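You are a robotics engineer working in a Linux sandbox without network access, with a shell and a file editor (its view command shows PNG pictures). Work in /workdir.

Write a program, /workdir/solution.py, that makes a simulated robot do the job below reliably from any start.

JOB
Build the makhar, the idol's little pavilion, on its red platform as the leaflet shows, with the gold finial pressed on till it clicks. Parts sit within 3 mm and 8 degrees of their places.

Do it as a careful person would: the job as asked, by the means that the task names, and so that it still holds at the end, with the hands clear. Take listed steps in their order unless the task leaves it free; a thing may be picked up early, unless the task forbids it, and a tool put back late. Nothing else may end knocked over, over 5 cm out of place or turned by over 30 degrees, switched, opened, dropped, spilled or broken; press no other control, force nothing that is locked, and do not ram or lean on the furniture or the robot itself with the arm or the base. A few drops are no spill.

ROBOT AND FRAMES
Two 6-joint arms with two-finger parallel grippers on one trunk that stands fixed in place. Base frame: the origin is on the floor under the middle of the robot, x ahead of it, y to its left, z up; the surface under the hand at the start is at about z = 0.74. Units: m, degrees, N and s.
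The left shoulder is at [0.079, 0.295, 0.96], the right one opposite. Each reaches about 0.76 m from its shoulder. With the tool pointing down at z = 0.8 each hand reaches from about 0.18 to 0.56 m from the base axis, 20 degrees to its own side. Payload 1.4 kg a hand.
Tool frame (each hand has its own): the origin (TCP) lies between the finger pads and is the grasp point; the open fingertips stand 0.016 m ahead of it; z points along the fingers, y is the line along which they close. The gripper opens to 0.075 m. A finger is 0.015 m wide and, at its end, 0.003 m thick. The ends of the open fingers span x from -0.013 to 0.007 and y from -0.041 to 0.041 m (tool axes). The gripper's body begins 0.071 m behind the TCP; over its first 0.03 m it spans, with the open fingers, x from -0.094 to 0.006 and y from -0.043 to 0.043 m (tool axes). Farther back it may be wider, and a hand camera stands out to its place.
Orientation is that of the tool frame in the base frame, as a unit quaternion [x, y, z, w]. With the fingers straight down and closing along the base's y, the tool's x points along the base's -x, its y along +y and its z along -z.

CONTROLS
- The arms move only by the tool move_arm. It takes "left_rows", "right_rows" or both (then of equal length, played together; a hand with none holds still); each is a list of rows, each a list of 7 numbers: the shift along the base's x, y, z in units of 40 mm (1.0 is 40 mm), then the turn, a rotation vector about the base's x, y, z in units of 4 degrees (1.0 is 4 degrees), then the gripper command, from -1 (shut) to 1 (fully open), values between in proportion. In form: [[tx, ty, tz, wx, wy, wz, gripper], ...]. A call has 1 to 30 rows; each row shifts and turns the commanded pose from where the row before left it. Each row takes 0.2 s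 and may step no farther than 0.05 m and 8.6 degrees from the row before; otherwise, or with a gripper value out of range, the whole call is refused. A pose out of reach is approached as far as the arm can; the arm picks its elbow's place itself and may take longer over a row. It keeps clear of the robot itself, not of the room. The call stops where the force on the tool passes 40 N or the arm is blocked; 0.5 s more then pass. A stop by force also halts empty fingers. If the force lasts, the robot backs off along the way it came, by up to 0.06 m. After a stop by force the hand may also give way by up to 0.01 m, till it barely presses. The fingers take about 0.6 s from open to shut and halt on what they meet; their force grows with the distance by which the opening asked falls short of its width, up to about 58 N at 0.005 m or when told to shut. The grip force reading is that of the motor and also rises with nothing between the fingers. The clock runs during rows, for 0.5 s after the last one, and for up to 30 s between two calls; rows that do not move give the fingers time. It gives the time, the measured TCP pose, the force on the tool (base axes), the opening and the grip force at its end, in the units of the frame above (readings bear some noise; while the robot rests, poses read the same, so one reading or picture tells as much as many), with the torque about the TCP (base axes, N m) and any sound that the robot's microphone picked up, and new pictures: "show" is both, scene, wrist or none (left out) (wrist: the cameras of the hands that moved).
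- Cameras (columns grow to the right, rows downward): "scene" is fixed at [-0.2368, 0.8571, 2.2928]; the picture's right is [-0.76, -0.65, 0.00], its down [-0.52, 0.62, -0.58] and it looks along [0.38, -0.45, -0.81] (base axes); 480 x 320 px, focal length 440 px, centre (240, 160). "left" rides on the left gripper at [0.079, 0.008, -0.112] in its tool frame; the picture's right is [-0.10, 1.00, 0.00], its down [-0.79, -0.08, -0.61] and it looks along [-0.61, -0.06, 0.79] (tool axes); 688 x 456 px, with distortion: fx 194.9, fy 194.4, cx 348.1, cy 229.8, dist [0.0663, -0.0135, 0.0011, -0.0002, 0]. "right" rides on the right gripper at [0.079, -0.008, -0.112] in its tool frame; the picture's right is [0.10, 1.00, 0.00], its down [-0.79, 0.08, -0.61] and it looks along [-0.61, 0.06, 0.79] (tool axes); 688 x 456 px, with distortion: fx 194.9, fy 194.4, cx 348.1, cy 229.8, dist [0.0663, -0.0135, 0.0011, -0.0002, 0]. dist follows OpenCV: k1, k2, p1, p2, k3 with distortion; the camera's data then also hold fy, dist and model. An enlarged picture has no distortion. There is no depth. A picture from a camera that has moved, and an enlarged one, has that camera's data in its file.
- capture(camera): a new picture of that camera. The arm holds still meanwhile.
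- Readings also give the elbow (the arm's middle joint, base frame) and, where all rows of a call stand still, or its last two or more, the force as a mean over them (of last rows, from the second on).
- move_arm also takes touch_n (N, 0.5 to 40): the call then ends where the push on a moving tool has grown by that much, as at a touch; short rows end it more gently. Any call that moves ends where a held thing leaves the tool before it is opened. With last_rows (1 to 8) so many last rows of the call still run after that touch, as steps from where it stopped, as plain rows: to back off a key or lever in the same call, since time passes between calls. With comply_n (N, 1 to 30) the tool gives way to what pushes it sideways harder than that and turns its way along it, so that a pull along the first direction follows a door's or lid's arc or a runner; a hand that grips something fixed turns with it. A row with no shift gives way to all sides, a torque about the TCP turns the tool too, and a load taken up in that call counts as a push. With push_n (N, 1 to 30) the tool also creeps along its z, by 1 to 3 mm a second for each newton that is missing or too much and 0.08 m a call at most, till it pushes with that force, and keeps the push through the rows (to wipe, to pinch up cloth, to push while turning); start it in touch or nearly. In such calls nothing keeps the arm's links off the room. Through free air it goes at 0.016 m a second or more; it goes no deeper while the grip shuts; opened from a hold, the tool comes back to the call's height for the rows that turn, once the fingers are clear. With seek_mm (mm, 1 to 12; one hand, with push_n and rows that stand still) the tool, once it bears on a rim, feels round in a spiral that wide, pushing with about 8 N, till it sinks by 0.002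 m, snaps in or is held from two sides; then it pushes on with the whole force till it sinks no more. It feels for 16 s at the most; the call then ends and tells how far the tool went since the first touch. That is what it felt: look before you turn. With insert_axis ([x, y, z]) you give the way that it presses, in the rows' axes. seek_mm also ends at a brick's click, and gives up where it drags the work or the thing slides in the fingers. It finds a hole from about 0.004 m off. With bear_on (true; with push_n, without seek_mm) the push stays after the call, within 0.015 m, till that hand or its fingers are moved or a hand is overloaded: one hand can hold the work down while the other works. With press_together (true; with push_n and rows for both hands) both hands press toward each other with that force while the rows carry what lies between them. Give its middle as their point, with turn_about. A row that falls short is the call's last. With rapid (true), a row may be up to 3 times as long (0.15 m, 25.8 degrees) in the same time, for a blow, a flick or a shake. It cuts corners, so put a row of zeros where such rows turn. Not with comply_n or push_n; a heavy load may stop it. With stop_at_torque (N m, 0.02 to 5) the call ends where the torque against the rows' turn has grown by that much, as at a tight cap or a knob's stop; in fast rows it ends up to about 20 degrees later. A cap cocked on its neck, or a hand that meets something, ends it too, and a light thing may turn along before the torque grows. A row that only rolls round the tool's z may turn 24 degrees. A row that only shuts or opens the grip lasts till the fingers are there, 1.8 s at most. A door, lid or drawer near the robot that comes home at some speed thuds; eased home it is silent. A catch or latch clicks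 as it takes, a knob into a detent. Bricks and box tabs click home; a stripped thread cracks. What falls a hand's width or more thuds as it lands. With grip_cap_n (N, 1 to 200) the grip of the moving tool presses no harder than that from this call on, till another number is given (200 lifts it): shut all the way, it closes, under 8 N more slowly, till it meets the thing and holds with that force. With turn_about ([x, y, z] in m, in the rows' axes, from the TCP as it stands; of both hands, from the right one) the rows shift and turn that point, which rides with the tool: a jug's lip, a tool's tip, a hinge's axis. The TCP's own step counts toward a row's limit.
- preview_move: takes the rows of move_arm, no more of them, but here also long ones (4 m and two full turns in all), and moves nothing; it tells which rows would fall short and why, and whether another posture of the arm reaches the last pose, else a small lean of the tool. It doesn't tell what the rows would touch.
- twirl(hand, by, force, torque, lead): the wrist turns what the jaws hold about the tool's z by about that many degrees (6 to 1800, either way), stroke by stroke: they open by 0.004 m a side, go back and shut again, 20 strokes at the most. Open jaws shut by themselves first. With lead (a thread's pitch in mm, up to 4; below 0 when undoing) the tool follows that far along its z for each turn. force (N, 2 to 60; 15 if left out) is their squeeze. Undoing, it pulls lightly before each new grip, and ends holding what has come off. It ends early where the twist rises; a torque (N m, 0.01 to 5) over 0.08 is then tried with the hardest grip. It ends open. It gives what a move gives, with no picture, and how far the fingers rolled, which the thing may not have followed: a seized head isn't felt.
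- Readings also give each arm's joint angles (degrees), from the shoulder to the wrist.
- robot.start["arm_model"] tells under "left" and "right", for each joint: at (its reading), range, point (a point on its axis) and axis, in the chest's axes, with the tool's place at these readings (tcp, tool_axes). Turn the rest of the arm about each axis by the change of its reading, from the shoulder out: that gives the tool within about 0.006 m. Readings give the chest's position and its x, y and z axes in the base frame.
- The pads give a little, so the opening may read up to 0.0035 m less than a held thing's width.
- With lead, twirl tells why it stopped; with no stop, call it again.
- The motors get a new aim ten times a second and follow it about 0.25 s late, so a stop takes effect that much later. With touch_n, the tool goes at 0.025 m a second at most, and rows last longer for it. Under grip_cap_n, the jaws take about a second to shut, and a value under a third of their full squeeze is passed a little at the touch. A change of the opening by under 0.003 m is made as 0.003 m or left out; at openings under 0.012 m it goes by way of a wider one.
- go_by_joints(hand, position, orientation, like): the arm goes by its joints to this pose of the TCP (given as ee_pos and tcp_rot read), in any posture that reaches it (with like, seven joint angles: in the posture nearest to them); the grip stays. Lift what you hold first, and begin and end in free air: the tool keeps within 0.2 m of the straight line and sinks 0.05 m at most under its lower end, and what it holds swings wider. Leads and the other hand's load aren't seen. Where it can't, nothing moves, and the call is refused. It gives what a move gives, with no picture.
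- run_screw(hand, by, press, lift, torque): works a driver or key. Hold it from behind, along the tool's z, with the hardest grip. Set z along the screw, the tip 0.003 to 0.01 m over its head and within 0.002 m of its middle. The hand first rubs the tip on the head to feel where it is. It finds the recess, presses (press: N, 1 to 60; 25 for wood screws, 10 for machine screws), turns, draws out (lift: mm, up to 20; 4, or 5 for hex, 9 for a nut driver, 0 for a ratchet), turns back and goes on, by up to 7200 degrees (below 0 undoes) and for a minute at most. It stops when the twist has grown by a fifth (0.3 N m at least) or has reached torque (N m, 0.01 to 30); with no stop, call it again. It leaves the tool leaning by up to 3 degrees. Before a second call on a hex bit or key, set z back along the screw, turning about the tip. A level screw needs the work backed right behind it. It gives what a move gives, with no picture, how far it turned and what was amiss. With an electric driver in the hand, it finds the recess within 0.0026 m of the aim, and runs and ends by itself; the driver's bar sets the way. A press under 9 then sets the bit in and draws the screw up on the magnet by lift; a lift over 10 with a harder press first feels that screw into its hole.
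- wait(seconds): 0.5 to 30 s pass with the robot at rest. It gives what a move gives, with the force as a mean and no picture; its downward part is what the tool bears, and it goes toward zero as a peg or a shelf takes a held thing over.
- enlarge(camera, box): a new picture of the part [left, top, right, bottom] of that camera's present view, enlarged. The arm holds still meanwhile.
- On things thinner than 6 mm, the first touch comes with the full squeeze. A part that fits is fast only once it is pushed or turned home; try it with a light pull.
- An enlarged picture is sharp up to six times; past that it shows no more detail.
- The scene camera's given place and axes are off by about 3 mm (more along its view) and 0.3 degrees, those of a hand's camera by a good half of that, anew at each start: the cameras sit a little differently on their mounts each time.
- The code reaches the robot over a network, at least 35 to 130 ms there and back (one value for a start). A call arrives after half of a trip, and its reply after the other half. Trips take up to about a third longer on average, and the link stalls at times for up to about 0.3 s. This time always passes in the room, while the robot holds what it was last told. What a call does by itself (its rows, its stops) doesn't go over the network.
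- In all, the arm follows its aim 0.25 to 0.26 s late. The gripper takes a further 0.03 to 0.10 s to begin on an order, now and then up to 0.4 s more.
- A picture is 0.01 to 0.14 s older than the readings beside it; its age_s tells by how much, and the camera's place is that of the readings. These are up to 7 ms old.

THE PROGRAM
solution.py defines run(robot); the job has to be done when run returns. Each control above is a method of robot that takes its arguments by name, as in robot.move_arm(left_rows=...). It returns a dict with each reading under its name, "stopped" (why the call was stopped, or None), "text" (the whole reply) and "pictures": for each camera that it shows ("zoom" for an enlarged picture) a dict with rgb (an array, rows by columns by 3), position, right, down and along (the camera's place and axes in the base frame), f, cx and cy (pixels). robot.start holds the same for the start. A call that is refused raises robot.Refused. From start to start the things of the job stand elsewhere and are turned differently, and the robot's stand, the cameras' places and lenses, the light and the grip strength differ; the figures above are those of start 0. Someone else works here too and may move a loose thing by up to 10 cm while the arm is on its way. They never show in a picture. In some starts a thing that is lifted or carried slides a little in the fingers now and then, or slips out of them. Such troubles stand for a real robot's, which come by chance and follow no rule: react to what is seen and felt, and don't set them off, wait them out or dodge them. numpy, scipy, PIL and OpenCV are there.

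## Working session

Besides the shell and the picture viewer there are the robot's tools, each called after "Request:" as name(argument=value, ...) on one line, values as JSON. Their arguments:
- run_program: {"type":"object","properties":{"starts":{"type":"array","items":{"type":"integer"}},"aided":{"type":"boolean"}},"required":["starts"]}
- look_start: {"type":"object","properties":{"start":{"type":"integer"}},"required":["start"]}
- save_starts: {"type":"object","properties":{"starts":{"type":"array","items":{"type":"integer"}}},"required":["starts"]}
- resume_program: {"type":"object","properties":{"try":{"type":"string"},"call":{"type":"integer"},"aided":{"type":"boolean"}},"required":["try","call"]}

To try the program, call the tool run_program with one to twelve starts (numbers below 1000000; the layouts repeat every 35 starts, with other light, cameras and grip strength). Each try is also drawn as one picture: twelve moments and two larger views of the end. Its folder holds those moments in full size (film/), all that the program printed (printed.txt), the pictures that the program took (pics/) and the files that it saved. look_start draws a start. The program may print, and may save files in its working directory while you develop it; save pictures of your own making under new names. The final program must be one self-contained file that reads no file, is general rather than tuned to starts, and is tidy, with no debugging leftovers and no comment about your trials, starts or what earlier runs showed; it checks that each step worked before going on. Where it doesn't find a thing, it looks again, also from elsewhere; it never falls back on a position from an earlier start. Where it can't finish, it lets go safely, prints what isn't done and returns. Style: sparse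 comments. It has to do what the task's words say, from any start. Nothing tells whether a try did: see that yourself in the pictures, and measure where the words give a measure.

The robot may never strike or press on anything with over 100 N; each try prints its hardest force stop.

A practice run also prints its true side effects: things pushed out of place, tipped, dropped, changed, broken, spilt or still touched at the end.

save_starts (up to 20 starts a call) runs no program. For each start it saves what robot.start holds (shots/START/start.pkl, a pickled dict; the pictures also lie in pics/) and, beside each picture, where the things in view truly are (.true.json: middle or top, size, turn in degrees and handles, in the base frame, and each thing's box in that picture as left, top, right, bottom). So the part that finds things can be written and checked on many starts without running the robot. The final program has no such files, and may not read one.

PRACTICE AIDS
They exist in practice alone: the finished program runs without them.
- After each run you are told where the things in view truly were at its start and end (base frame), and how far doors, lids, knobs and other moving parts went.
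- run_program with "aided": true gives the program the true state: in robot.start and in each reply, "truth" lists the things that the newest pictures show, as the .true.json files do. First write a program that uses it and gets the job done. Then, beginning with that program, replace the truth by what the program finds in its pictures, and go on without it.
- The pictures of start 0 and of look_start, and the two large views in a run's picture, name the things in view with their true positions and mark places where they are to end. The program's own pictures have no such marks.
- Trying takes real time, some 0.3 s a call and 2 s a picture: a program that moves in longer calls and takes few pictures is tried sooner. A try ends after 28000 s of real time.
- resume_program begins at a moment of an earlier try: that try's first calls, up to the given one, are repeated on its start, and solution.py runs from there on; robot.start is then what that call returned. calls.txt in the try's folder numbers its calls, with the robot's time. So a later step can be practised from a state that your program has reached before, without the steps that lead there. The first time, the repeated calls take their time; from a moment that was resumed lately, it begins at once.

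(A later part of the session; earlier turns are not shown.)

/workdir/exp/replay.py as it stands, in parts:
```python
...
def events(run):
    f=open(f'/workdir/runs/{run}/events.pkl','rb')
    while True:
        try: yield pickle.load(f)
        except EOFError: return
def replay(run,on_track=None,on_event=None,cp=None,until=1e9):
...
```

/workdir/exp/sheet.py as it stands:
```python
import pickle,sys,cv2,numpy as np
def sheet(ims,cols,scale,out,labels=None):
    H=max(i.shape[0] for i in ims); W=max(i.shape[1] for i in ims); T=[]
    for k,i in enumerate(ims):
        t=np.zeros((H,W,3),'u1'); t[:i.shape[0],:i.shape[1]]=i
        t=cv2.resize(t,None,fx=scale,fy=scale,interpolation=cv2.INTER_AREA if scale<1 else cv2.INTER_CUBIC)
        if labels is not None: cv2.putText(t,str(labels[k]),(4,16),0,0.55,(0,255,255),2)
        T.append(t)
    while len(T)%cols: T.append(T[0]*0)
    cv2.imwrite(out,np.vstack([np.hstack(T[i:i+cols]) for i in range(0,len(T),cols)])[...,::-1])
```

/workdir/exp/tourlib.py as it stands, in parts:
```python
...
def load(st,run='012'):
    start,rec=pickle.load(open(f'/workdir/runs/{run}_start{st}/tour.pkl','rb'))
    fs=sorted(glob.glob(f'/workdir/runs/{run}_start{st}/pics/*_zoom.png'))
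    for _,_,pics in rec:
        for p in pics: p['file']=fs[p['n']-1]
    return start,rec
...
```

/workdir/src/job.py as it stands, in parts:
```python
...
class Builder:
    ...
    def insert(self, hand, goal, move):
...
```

```bash
cd /workdir && cat exp/devrun.py exp/sol_dev.py exp/replay.py exp/kept.py exp/plan_off.py exp/survey_off.py tools/sum.py tools/log.sh tools/show.py
```

```text
"""development wrapper: logs, overlays, checkpoints"""
import sys,os,pickle,time,traceback,shutil
os.environ['OPENBLAS_NUM_THREADS']='1'
def main(robot,resume=None,stop=None,hook=None):
    shutil.copytree('/workdir/src','src',ignore=shutil.ignore_patterns('__pycache__'))
    sys.path[:0]=[os.path.abspath('src'),'/workdir/exp']
    import job,draw
    from job import note,keep
    note.file=open('out.txt','w'); os.mkdir('k'); keep.folder='k'; t=time.time()
    class Stop(Exception): pass
    def checkpoint(B,name,*more):
        n=note.calls+keep.shots; r=B.arms.robot; recent=B.eyes.recent
        B.arms.robot=B.eyes.robot=None; B.eyes.recent=[]
        pickle.dump((B,note.calls,keep.shots,more),open(f'cp{n}.pkl','wb'))
        B.arms.robot=B.eyes.robot=r; B.eyes.recent=recent
        note('CHECKPOINT',name,'real %d cpu %d sim %d'%(time.time()-t,time.process_time(),B.arms.reply['time_s']))
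        if name==stop or os.path.exists('/workdir/STOP') or os.path.exists('STOP'): raise Stop
    job.Builder.checkpoint=checkpoint; more=()
    ev=open('events.pkl','wb'); depth=[0]
    def enc(W,v):
        if isinstance(v,job.Body): return ('body',int(v.slots[0]))
        if isinstance(v,job.Hand): return ('hand',v.name)
        if isinstance(v,job.Picture): return ('pic',v.number,v.f,v.c)
        if isinstance(v,dict): return ('val',{k:x for k,x in v.items() if k!='pictures'})
        return ('val',v)
    def wrap(name):
        f=getattr(job.World,name)
        def g(W,*a):
            if not depth[0]: pickle.dump((note.calls+keep.shots,name,[enc(W,v) for v in a]),ev); ev.flush()
            depth[0]+=1
            try: return f(W,*a)
            finally: depth[0]-=1
        setattr(job.World,name,g)
    for name in 'take track attach shake clamp rest add forget put measure loosen'.split(): wrap(name)
    if resume:
        B,note.calls,keep.shots,more=pickle.load(open(resume,'rb')); B.arms.robot=B.eyes.robot=robot
    else: B=job.Builder(robot)
    try: hook(B,job,*more) if hook else B.run() if hasattr(B,'run') else B.build()
    except Stop: pass
    except Exception: note('CRASH',traceback.format_exc()); print(traceback.format_exc()[-80:])
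    import resource
    note('END placed',sum(g.part is not None for g in B.goals),'real %d cpu %d sim %d mem %d'%(time.time()-t,time.process_time(),B.arms.reply['time_s'],resource.getrusage(0).ru_maxrss/1024))
    pickle.dump(keep.log,open('keep.pkl','wb'))
import sys
sys.path.insert(0,'/workdir/exp')
import devrun
def run(robot):
    devrun.main(robot, stop='press')
from kept import *
from job import *
import collections
def events(run):
    f=open(f'/workdir/runs/{run}/events.pkl','rb')
    while True:
        try: yield pickle.load(f)
        except EOFError: return
def replay(run,on_track=None,on_event=None,cp=None,until=1e9):
    cps=sorted(int(os.path.basename(f)[2:-4]) for f in glob.glob(f'/workdir/runs/{run}/cp*.pkl')); cp=cp or cps[0]
    B=pickle.load(open(f'/workdir/runs/{run}/cp{cp}.pkl','rb'))[0]; W=B.world
    for b in W.bodies:
        if b.name=='pillar' and run<'017': b.local=b.local@pose([0,0,.002])
        b.shape=SHAPES[b.name]
    for n,name,args in events(run):
        if n<=cp: continue
        if n>until: break
        a=[next(b for b in W.bodies if b.slots[0]==v[1]) if v[0]=='body' else W.hands[v[1]] if v[0]=='hand' else picture(run,v[1],np.eye(4),*v[2:]) if v[0]=='pic' else v[1] for v in args]
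        if on_event: on_event(B,n,name,a)
        r=getattr(W,name)(*a)
        if name=='track' and on_track: on_track(B,n,*a,r)
    return B
def score(runs,verbose=False):
    st=collections.defaultdict(list); seat=collections.defaultdict(list); sh=[]
    for run in runs:
        def on_track(B,n,pic,hand,body,fit):
            st[body.name+('*' if body.parent is hand else '')].append((fit.quality,fit.surprise,getattr(fit,'shaken',0),fit.good))
            if (getattr(fit,'shaken',0)>1 or not fit.good): sh.append(f"{run[9:]}:{n}{body.name[:3]}:{getattr(fit,'shaken','X')}")
        def on_event(B,n,name,a):
            if name=='attach' and a[1] is not None:
                b=a[0]; T=inv(a[1].T)@b.T; d=min((T[:3,3]-g.local[:3,3] for g in B.goals if g.name==b.name),key=norm); seat[b.name].append(d*1000); b.placed=True
            if name=='clamp': a[0].placed=False
        replay(run,on_track,on_event)
    print(' | '.join('%s n%d q%.2f s%.1f sh%d X%d'%(k,len(v),np.median(v[:,0]),v[:,1].mean(),(v[:,2]>0).sum(),(v[:,3]==0).sum()) for k,v in ((k,np.array(v)) for k,v in sorted(st.items()))))
    print('seated rms xy,mean z,sd z:',' | '.join('%s %.2f %.1f %.1f'%(k,np.sqrt((v[:,:2]**2).mean()),v[:,2].mean(),v[:,2].std()) for k,v in ((k,np.array(v)) for k,v in seat.items())))
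    print(len(sh),' '.join(sh[:30]))
if __name__=='__main__': score(sys.argv[1:])
import sys; sys.path[:0]=['/workdir/src','/workdir/exp']
from draw import *
import glob,pickle,re
from functools import lru_cache
@lru_cache(None)
def files(run): return sorted(glob.glob(f'/workdir/runs/{run}/pics/*_zoom.png'),key=lambda f:int(os.path.basename(f).split('_')[0]))
def picture(run,number,T,f,c,first=0):
    return Picture({'rgb':cv2.imread(files(run)[number[0]-first])[...,::-1],'f':f,'cx':c[0]+.5,'cy':c[1]+.5},T,number[1])
class Entry:
    def __init__(s,run,e): s.run=run; s.n,s.number,s.cam,s.f,s.c,s.T,s.q,s.name=e; s.eye=apply(inv(s.T),s.cam[:3,3])
    def pic(s): return picture(s.run,s.number,s.cam,s.f,s.c)
def entries(runs,name): return [Entry(r,e) for r in runs for e in pickle.load(open(f'/workdir/runs/{r}/keep.pkl','rb')) if e[-1]==name]
def rect(e,xr,zr,k=10,side=None):
    side=unit(np.cross(UP,e.eye)) if side is None else side; p=e.pic()
    x,z=np.meshgrid(np.arange(xr[0]*k,xr[1]*k)/k,np.arange(zr[1]*k,zr[0]*k,-1)/k)
    u=p.project(apply(e.T,(x[...,None]*side+z[...,None]*UP)*MM))[0]
    im=cv2.remap(p.rgb,u.astype('f4'),None,cv2.INTER_CUBIC)
    for zz in range(zr[0],zr[1]):
        for xx in range(xr[0],xr[1]):
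            if zz%5==0 and xx%5==0: cv2.circle(im,((xx-xr[0])*k,(zr[1]-zz)*k),1,(0,255,255),-1)
        if zz%10==0: cv2.putText(im,str(zz),(0,(zr[1]-zz)*k+4),0,.4,(0,255,255),1)
    return im
import sys,time,pickle; sys.path[:0]=['/workdir/exp','/workdir/src']
from plans import *
class R: start=pickle.load(open('/workdir/shots/0/start.pkl','rb'))
def world(st):
    W=World(); A=Arms(R,W); f=f'/workdir/runs/014_start{st}/lay.pkl' if st in(6,15,25) else f'/workdir/exp/lay{st}.pkl'
    L,errs=pickle.load(open(f,'rb'))
    for h,e in zip(W.hands.values(),errs): h.error=e; h.nudge(0)
    fins=sorted([T[1,3] for n,T,_ in L if n=='finial'])
    for n,T,_ in L:
        if n=='finial' and T[1,3]>fins[0]:
            n='corner dome'; c=apply(T,SHAPES[n].middle); g=W.ground(c); k=0 if T[2,2]>.7 else 3
            T=pose([*c[:2],g],yaw=np.arctan2(T[1,2],T[0,2]))@SHAPES[n].rests[k]
        if n=='seat' and T[2,2]<0: T=T@pose([0,0,.018])@turn(X,180)
        W.add(n,T,loose(1,1))
    return W,A
def lean(T): return round(deg(np.arccos(-T[2,2])))
def one(st,shift=None):
    W,A=world(st); P=Planner(A); plat=W.named('platform')[0]; out=[]; t0=time.time()
    if shift is not None: plat.local=shifted(plat.local,shift)
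    for name,places,z,yaw,depth in STEPS:
        goals=sorted([Goal(name,at,z,yaw,depth) for at in places],key=lambda g:-(plat.T@g.local)[0,3]-.3*(plat.T@g.local)[1,3]*(-1 if 'dome' in name else 1))
        for g in goals:
            free=sorted([b for b in W.named(name) if not b.placed],key=lambda b:b.T[2,2]<.7)
            if not free: out.append(name[:3]+' none'); continue
            part=free[0]; t=time.time(); cost,first=P.from_rest(part,P.target(g,plat.T))
            cost>1.8 and out.append('%s %.1f %s'%(name[:3],cost,'+'.join(('A' if a.site.kind=='air' else '')+a.hand[0].upper()+'%d/%d'%(lean(a.tool),lean(b.tool)) for a,b in P.legs))+(' %ds'%(time.time()-t) if time.time()-t>3 else ''))
            part.local=plat.T@g.local; part.placed=True
    print(st,plat.T[:2,3].round(2),'%ds'%(time.time()-t0),' | '.join(out),flush=True)
if __name__=='__main__':
    for st in map(int,sys.argv[1:]): one(st)
import sys,time; sys.path.insert(0,'/workdir/exp')
from tourlib import *
from eyes import *
import json
class Fake:
    def __init__(s,st): s.start,s.rec=load(st); s.at={}; s.n=0; s.state=dict(s.start); s.cache={}; s.t=0
    def enlarge(s,camera,box):
        t0=time.time(); s.n+=1; pics=s.rec[s.at[camera]][2]; L=s.start['pictures'][camera]
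        K=np.array([[L['f'],0,L['cx']],[0,L['fy'],L['cy']],[0,0,1]])
        c=cv2.undistortPoints(np.array([[[box[0],(box[1]+box[3])/2]],[[box[2],(box[1]+box[3])/2]],[[(box[0]+box[2])/2,box[1]]],[[(box[0]+box[2])/2,box[3]]]],float),K,np.array(L['dist']))[:,0]
        f=min(600,688/(c[1,0]-c[0,0])); cx=344-(c[0,0]+c[1,0])/2*f; cy=226-(c[2,1]+c[3,1])/2*f; out=np.zeros((452,688,3),'u1')
        for p in pics[:1 if f<300 else 7]:
            if p['n'] not in s.cache: s.cache[p['n']]=rgb(p)
            a=f/p['f']; M=np.array([[a,0,cx-.5-a*(p['cx']-.5)],[0,a,cy-.5-a*(p['cy']-.5)]])
            im=cv2.warpAffine(s.cache[p['n']],M,(688,452),flags=cv2.INTER_CUBIC,borderMode=cv2.BORDER_REPLICATE)
            m=cv2.warpAffine(np.ones(s.cache[p['n']].shape[:2],'u1'),M,(688,452),flags=cv2.INTER_NEAREST)>0
            out[m]=im[m]
        s.t+=time.time()-t0
        return {'pictures':{'zoom':{**pics[0],'rgb':out,'f':f,'cx':cx,'cy':cy}}}
def one(st):
    os.system(f'rm -rf /tmp/s{st}; mkdir /tmp/s{st}'); keep.folder=f'/tmp/s{st}'; keep.n=0; note.file=open(f'/tmp/s{st}/out.txt','w')
    R=Fake(st); W=World(); A=Arms(R,W); E=Eyes(A)
    def go(h,T):
        k=int(np.argmin([norm(T-t) for t in E.tour(h)]))+6*(h.name=='right'); R.at[h.name]=k; R.cache={}; A.reply=R.rec[k][1]; W.take(A.reply)
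    A.go=go; t=time.time(); E.survey()
    truth=json.load(open(f'/workdir/shots/{st}/pics/000_scene.true.json'))['things']; err=[]
    for b in W.bodies:
        if b.parent is None and b.name not in FIXTURES: W.rest(b)
    pairs=[(x,min(bs,key=lambda b:norm(b.centre-x['centre']))) for x in truth for bs in [[b for b in W.bodies if x['name'].endswith(b.name)]] if bs]
    P=np.array([x['centre'] for x,b in pairs]); Q=np.array([b.centre for x,b in pairs]); ok=norm(P-Q-np.median(P-Q,0),axis=1)<.012
    r=Rotation.align_vectors(P[ok]-P[ok].mean(0),Q[ok]-Q[ok].mean(0))[0]; e=norm(r.apply(Q-Q[ok].mean(0))+P[ok].mean(0)-P,axis=1)*1000
    print(st,'views',max(R.at.values()),'calls',R.n,'cpu %.0f'%(time.time()-t-R.t),'missing',E.missing(),'extra',[n for n in KIT if len(W.named(n))>KIT[n]],'weak',[(b.name,b.hits,b.misses) for b in W.bodies if b.hits<2 or b.misses],'err med %.1f'%np.median(e),[(b.name,round(v)) for (x,b),v in zip(pairs,e) if v>2.5])
    print('    ',' '.join('%s(%d,%d,%d t%d)'%(b.name[:3],*(b.centre*1000-[0,0,740]),deg(np.arccos(np.clip(b.T[2,2],-1,1)))) for b in W.named('corner dome','finial','seat','green dome','orange dome')))
    pickle.dump(([(b.name,b.T,b.parent is not None) for b in W.bodies],[h.error for h in W.hands.values()]),open(f'/workdir/exp/lay{st}.pkl','wb'))
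if __name__=='__main__':
    for st in (map(int,sys.argv[1:]) if sys.argv[1:] else STARTS): one(st)
"""one line per part of a run's log"""
import sys,re,glob
for d in sorted(sum((glob.glob(f'/workdir/runs/{a}*') for a in sys.argv[1:]),[])):
    out=[]; cur=''
    for l in open(d+'/out.txt'):
        w=l.split()
        if len(w)<2: continue
        k=w[1]
        if k=='CHECKPOINT': out.append(cur); cur=f'{w[0]}:{w[2][:3]} '
        elif k=='PICK': cur+=('A' if ' air ' in l else '')+('L' if ' left ' in l else 'R')
        elif k=='DOWN': cur+='v'
        elif k=='BLOCKED': cur+='b'
        elif k=='TROUBLE': cur+='{%s %s}'%(w[0],' '.join(w[2:])[-26:])
        elif k=='PLACED': v=re.search(r'\[(.*?)\]',l)[1].split(); cur+=' %.1f/%.0f'%tuple(map(float,v))
        elif k in('END','CRASH','FINAL','CLICK'): cur+=' '+' '.join(w[1:])[:150]
    print(d.split('/')[-1],' | '.join(out[1:]+[cur]))
#!/bin/bash
# log.sh run_start from to [regex]
awk -v a=$2 -v b=$3 '$1>=a && $1<=b' /workdir/runs/$1/out.txt | sed -E 's/^([0-9]+ STEP [a-z]+ [01]) .*\|/\1/; s/ +/ /g; s/\[ /[/g; s/ \]/]/g; s/share //' | grep -E "${4:-.}" | cut -c1-160
import sys; sys.path.insert(0,'/workdir/exp')
from sheet import *
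d=sys.argv[1]; cols=int(sys.argv[2]); sc=float(sys.argv[3]); crop=float(sys.argv[4]); ns=sys.argv[5:]
ims=[cv2.imread(f'{d}/{n}.jpg')[...,::-1] for n in ns]
ims=[i[int(i.shape[0]*(1-min(1,1.3*crop))/2):int(i.shape[0]*(1+min(1,1.3*crop))/2),int(i.shape[1]*(1-crop)/2):int(i.shape[1]*(1+crop)/2)] for i in ims]
sheet(ims,cols,sc,'/tmp/a.png',ns)
```

View /workdir/start0/pics/000_scene.png

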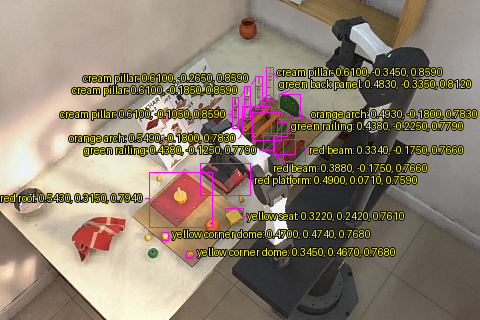

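```bash
cd /workdir && python3 tools/sum.py 016 && ls runs/016_start0 | head -40 && df -h /workdir | tail -1 && du -sh runs && free -m
```

```text
016_start0 106:sea L 0.6/0 | 143:bac Rb 0.4/0 | 186:rai Lbbbbbb{251 the railing won't go in} 0.6/1 | 282:rai Rbbbbbb{356 the railing won't go in}b 0.6/1 | 387:pil L 2.0/0 | 422:pil R 2.3/0 | 453:pil Rbbbbbb{520 the pillar won't go in} 2.4/0 | 536:pil Rbb 2.2/0 | 582:bea L 2.5/0 | 612:bea R 2.2/0 | 651:arc R 2.3/0 | 688:arc R 2.3/0 | 725:roo L 2.5/0{756 the roof doesn't sit right}R 2.5/0{793 the roof doesn't sit right}R 2.6/0{825 the roof doesn't sit right}R 2.6/0{857 the roof doesn't sit right} CRASH Traceback (most recent call last): END placed 12 real 1105 cpu 27 sim 722 mem 151
016_start3 114:sea L 0.4/0 | 146:bac R 0.5/0 | 184:rai L 0.8/1 | 217:rai Rbbbb 0.7/0 | 291:pil R 2.6/0{323 e pillar doesn't sit right}L 2.3/0 | 355:pil R 2.3/0 | 387:pil Rbbbbbb{453 the pillar won't go in} 2.4/0 | 473:pil R 9.4/0{509 e pillar doesn't sit right}Lbbbbbb{569 the pillar won't go in}bb 2.6/0{601 e pillar doesn't sit right}L 2.5/0{625 e pillar doesn't sit right}L CRASH Traceback (most recent call last): END placed 7 real 795 cpu 22 sim 513 mem 151
016_start31 89:sea R 0.2/1 | 117:bac R 1.7/2 | 154:rai R 1.0/1 | 190:rai R 0.5/0 | 220:pil R 1.9/0 | 252:pil R 2.0/0 | 282:pil R 2.0/0 | 312:pil R 1.9/0 | 340:bea R 2.0/0 | 378:bea R 2.4/0 | 415:arc R 2.4/0 | 447:arc R 2.7/0{481 the arch doesn't sit right}R 2.3/0 | 511:roo L 2.6/0{550 the roof doesn't sit right}L 2.7/0{582 the roof doesn't sit right}L 2.8/0{613 the roof doesn't sit right}L 2.4/0 CRASH Traceback (most recent call last): END placed 13 real 902 cpu 24 sim 557 mem 158
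calls.txt
cp106.pkl
cp143.pkl
cp186.pkl
cp282.pkl
cp387.pkl
cp422.pkl
cp453.pkl
cp536.pkl
cp582.pkl
cp612.pkl
cp651.pkl
cp688.pkl
cp725.pkl
events.pkl
film
film.png
k
keep.pkl
out.txt
pics
printed.txt
solution.py
src
/dev/vda        252G  5.0G   77G   7% /
2.8G	runs
               total        used        free      shared  buff/cache   available
Mem:            3987         319        3727          13         128        3667
Swap:              0           0           0
```

```bash
cd /workdir && for s in 0 3 31; do tools/log.sh 016_start$s 0 150 "seat"; done; python3 -c "
import pickle; s=pickle.load(open('shots/0/start.pkl','rb')); print([k for k in s])"; grep -h -i "out of reach" -r runs/017*/ --include=*.txt | head -2 | cut -c1-500
```

```text
1 TOUR left 0 ['platform', 'roof', 'rack', 'board', 'leaflet', 'back panel', 'arch', 'pillar', 'beam', 'railing', 'seat', 'orange dome', 'green dome', 'corner d
23 IDENT left [0.32 0.24] seat n 192 q 0.93 s 1 tilt 0 {'seat': 0.93} #18
24 IDENT left [0.47 0.48] corner dome n 126 q 0.82 s 9 tilt 1 {'seat': 0.28, 'corner dome': 0.82, 'finial': 0.63} #19
57 LOOK left seat 1.00 n 194 q 0.90 s 0 [-0.18 0.28 0.41 0.01 0.02 -0.06] #54
71 LOOK right seat 1.00 n 158 q 0.76 s 0 [0.07 0.24 -0.19 0.15 0.01 0.03] #67
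106 CHECKPOINT seat real 65 cpu 6 sim 43
106 PLAN seat [0.3]
106 PICK seat left rest [0.32 0.24 0.77] lean 22 grasp [-0.09 0. 19.62] [-0.38 0. -0.92]
108 LOOK left seat 1.00 n 176 q 0.95 s 2 [-1.35 0.48 -0.6 -0.32 0.07 0.07] #90
110 LOOK left seat 1.00 n 150 q 0.94 s 1 [0.19 -0.06 -0.2 -0.45 0.42 0.02] #91
117 LOOK left seat 0.90 n 156 q 0.89 s 14 [0.17 -0.12 0.2 -0.48 0.2 -34.45] 12 #92
117 INSERT seat left [0. 0.01 0.03] lean 22 [-16.54 51.97 81.1 41.8 -21.6 -104.62]
122 LOOK left seat 0.84 n 157 q 0.93 s 1 [-0.03 0.11 -0.09 0.1 0.5 -0.34] #95
124 LOOK right seat 0.84 n 156 q 0.57 s 1 [-0.32 -0.35 0.46 -0.07 0.13 -0.27] #97
128 LOOK left seat 0.84 n 158 q 0.94 s 0 [0.02 0.04 -0.19 0.01 0.15 -0.07] #99
130 LOOK right seat 0.84 n 158 q 0.58 s 1 [0.13 0.16 0.26 0.08 0.01 -0.19] #101
141 LOOK left seat 1.00 n 176 q 0.95 s 0 [-0.38 0.36 0.18 0.1 0.41 0.] #103
143 LOOK right seat 1.00 n 187 q 0.64 s 1 [0.17 0.28 -0.02 0.02 -0.38 -0.09] #105
143 PLACED seat [0.59 0.11] [0.27 0.48 -0.18 -0.1 0.03 -0.02] 0
1 TOUR left 0 ['platform', 'roof', 'rack', 'board', 'leaflet', 'back panel', 'arch', 'pillar', 'beam', 'railing', 'seat', 'orange dome', 'green dome', 'corner d
23 IDENT left [0.33 0.24] seat n 192 q 0.90 s 1 tilt 3 {'seat': 0.9} #18
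24 IDENT left [0.44 0.4] corner dome n 123 q 0.65 s 5 tilt 0 {'seat': 0.16, 'corner dome': 0.65, 'finial': 0.64} #19
25 IDENT left [0.44 0.23] finial n 92 q 0.99 s 1 tilt 90 {'seat': 0.19, 'corner dome': 0.45, 'finial': 0.99} #20
42 LOOK right seat 0.27 n 74 q 0.82 s 16 [-0.54 0.39 1.3 -2.06 1.65 -0.76] 0.4 #38
60 LOOK left seat 1.00 n 158 q 0.93 s 3 [-0.49 -0.21 0.29 -0.56 0.93 0.23] #54
114 CHECKPOINT seat real 87 cpu 7 sim 46
114 PLAN seat [0.3]
114 PICK seat left rest [0.32 0.24 0.77] lean 22 grasp [-0.09 0. 19.62] [-0.38 0. -0.92]
116 LOOK left seat 1.00 n 176 q 0.95 s 1 [0.63 -0.29 -0.72 -0.59 0.33 -0.07] #90
118 LOOK left seat 1.00 n 150 q 0.94 s 1 [0.28 0.3 -0.06 -0.51 0.33 -0.08] #91
123 LOOK left seat 0.92 n 153 q 0.91 s 14 [-0.08 0.1 -0.12 1. 0.54 -34.36] 12 #92
123 INSERT seat left [0. 0.01 0.03] lean 22 [-18.23 61.64 62.66 50.23 -21.15 -104.46]
128 LOOK left seat 0.82 n 155 q 0.89 s 1 [0.08 0.15 -0.16 0.36 -0.66 -0.33] #95
130 LOOK right seat 0.84 n 159 q 0.59 s 1 [-0.14 -0.24 0.2 -0.02 -0.65 -0.22] #97
133 LOOK left seat 0.82 n 154 q 0.86 s 0 [0.06 0.02 -0.11 0.03 -0.18 -0.1] #99
135 LOOK right seat 0.89 n 157 q 0.65 s 1 [0.42 2.53 -0.57 -1.07 -0.48 -0.4] #101
144 LOOK left seat 1.00 n 176 q 0.95 s 0 [-0.05 0.61 -0.7 -0.1 0.17 -0.06] #103
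146 LOOK right seat 1.00 n 187 q 0.65 s 1 [0.31 0.14 0.06 0.36 -0.27 -0.12] #105
146 PLACED seat [0.41 0.09] [-0.38 -0.13 -0.09 0.05 0.07 -0.02] 0
1 TOUR left 0 ['platform', 'roof', 'rack', 'board', 'leaflet', 'back panel', 'arch', 'pillar', 'beam', 'railing', 'seat', 'orange dome', 'green dome', 'corner d
22 IDENT left [0.36 0.14] seat n 194 q 0.95 s 0 tilt 0 {'seat': 0.95} #18
23 IDENT left [0.48 0.36] corner dome n 117 q 0.69 s 4 tilt 0 {'seat': 0.17, 'corner dome': 0.69, 'finial': 0.63} #19
40 LOOK right seat 1.00 n 192 q 0.86 s 1 [0.39 0.25 -0.59 0.26 -0. -0.01] #38
62 LOOK left seat 1.00 n 158 q 0.97 s 0 [-0.1 0.14 -0.04 -0.06 -0.17 -0.05] #60
89 CHECKPOINT seat real 55 cpu 6 sim 25
89 PLAN seat [0.4]
89 PICK seat right rest [0.35 0.14 0.77] lean 23 grasp [-6.6 0. 20.09] [0.38 -0. -0.92]
92 LOOK right seat 1.00 n 194 q 0.92 s 2 [-2.82 3.65 0.66 0.61 0.26 0.09] #79
94 LOOK right seat 1.00 n 194 q 0.89 s 1 [-0.48 -0.27 -0.01 0.08 0.17 0.04] #80
99 LOOK right seat 0.92 n 165 q 0.82 s 14 [-0.06 1.53 0.81 0.63 0.36 34.37] 12 #81
99 INSERT seat right [0. 0.01 0.03] lean 23 [34.39 43.14 89.58 31.04 -16.15 43.4]
104 LOOK right seat 0.86 n 166 q 0.81 s 0 [-0.19 0.05 0.07 -0.06 0.11 0.3] #84
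105 LOOK left seat 0.83 n 75 q 0.67 s 1 [-0.32 0.12 -0.07 0.21 -0.09 0.47] #86
108 LOOK right seat 0.86 n 166 q 0.76 s 0 [-0.12 0.01 0.1 0.05 0.03 0.06] #88
109 LOOK left seat 0.80 n 78 q 0.75 s 6 [-0.49 0.05 0.24 1.07 -0.49 0.67] #90
116 LOOK right seat 1.00 n 194 q 0.94 s 0 [0.52 -0.04 -0.65 -0.01 -0.25 -0.09] #92
117 LOOK left seat 1.00 n 99 q 0.88 s 10 [-0.37 0. 0.4 1.75 -0.6 1.08] #94
117 PLACED seat [0.21 0.83] [-0.21 -0.24 -0.06 -0.75 0.33 0.05] 0
['stopped', 'text', 'time_s', 'left_ee_pos', 'left_tcp_rot', 'left_ft_force', 'left_torque', 'left_width', 'left_finger_force', 'left_joint angles', 'left_elbow', 'right_ee_pos', 'right_tcp_rot', 'right_ft_force', 'right_torque', 'right_width', 'right_finger_force', 'right_joint angles', 'right_elbow', 'chest position', 'chest axes', 'pictures', 'arm_model']
```

```bash
cd /workdir/exp && OPENBLAS_NUM_THREADS=1 python3 replay.py 016_start0 016_start3 016_start31
```

```text
arch n26 q0.85 s3.8 sh1 X0 | arch* n15 q0.89 s1.9 sh0 X0 | back panel n19 q0.90 s4.2 sh2 X0 | back panel* n10 q0.88 s0.3 sh0 X0 | beam n21 q0.97 s3.1 sh1 X0 | beam* n12 q0.95 s0.4 sh0 X0 | pillar n196 q0.83 s4.0 sh3 X0 | pillar* n69 q0.76 s0.8 sh0 X0 | platform n254 q0.83 s2.8 sh7 X0 | railing n48 q0.82 s2.4 sh1 X2 | railing* n37 q0.97 s0.5 sh0 X0 | roof n41 q0.87 s2.8 sh1 X0 | roof* n17 q0.84 s0.2 sh0 X0 | seat n18 q0.72 s4.0 sh0 X2 | seat* n9 q0.86 s5.2 sh3 X0
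seated rms xy,mean z,sd z: seat 0.40 0.3 0.4 | back panel 0.28 0.2 0.4 | railing 0.50 0.9 0.8 | pillar 0.62 1.8 1.1 | beam 0.77 -0.3 0.6 | arch 0.67 0.3 1.7 | roof 0.96 0.4 1.6
11 0:108sea:X 0:117sea:12 0:267rai:X 0:653arc:1.5 3:116sea:X 3:123sea:12 3:149bac:3 3:207rai:X 3:506pla:3 3:508pla:1.5 31:99sea:12
```

```bash
cd /workdir/exp && cat > /tmp/d1.py <<'E'
import sys; sys.path.insert(0,'/workdir/exp')
from replay import *
def on_track(B,n,pic,hand,body,fit):
    print(n,hand.name,body.name,round(fit.quality,2),fit.count,fit.good,body.T[:3,3].round(3),body.T[2,2].round(2))
for n,name,args in events('016_start0'):
    if 104<=n<=110: print(n,name,[a[:2] if a[0]!='val' else '' for a in args])
replay('016_start0',on_track,until=125)
E
OPENBLAS_NUM_THREADS=1 python3 /tmp/d1.py; sed -n 104,112p /workdir/runs/016_start0/calls.txt | cut -c1-150
```

```text
104 track [('pic', (91, array([1.  , 1.03, 1.08]))), ('hand', 'left'), ('body', 70)]
105 track [('pic', (92, array([1.  , 1.03, 1.08]))), ('hand', 'left'), ('body', 154)]
106 track [('pic', (93, array([1.  , 1.03, 1.08]))), ('hand', 'left'), ('body', 208)]
106 take ['']
108 track [('pic', (94, array([1.  , 1.03, 1.08]))), ('hand', 'left'), ('body', 172)]
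108 rest [('body', 172)]
108 take ['']
110 track [('pic', (95, array([1.  , 1.03, 1.08]))), ('hand', 'left'), ('body', 172)]
110 rest [('body', 172)]
110 take ['']
108 left seat 0.26 192 False [0.32 0.24 0.75] 1.0
110 left seat 0.92 150 True [0.32 0.24 0.75] 1.0
117 left seat 0.9 156 True [0.32 0.24 0.78] 1.0
119 right platform 0.81 300 True [0.49 0.07 0.74] 1.0
121 left platform 0.98 300 True [0.49 0.07 0.74] 1.0
122 left seat 0.94 157 True [0.5  0.07 0.8 ] 1.0
123 right platform 0.81 300 True [0.49 0.07 0.74] 1.0
124 right seat 0.56 156 True [0.5  0.07 0.8 ] 1.0
104 43.2 s enlarge
105 43.3 s enlarge
106 43.3 s enlarge
107 46.2 s move_arm
108 46.4 s enlarge
109 47.8 s move_arm
110 47.8 s enlarge
111 49.2 s move_arm
112 50.2 s move_arm
```

```bash
cd /workdir && python3 tools/show.py runs/016_start0/k 3 0.8 0.7 95 97 105; cat exp/draw.py
```

```text
import sys; sys.path+=['/workdir/exp','/workdir/src']
import os; os.environ['OPENBLAS_NUM_THREADS']='1'
from sheet import *
from world import *
np.set_printoptions(precision=2,suppress=True,linewidth=170)
def overlay(pic,fits,mag=1,im=None):
    im=pic.rgb.copy() if im is None else im
    for f in fits:
        if not hasattr(f,'detail'): continue
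        (P,u,n,i,o),place,score,gap,match,b=f.detail
        k=np.argmax(score*np.exp(-0.5*(gap/2.5)**2),1); g=gap[np.arange(len(u)),k]; at=u+n*(place-gap)[:,:1]
        for a,nn,gg,m in zip(at,n,g,match):
            c=(0,255,0) if m>0.5 else (0,0,255)
            cv2.circle(im,tuple(np.rint(a*16).astype(int)),16,c,-1,cv2.LINE_AA,4)
            if mag>1: cv2.line(im,tuple(np.rint(a*16).astype(int)),tuple(np.rint((a+nn*gg*mag)*16).astype(int)),c,1,cv2.LINE_AA,4)
        cv2.putText(im,'%.2f'%f.quality,tuple(np.clip(u.mean(0),20,pic.size-40).astype(int)),0,0.5,(255,255,255),2)
    return im
```

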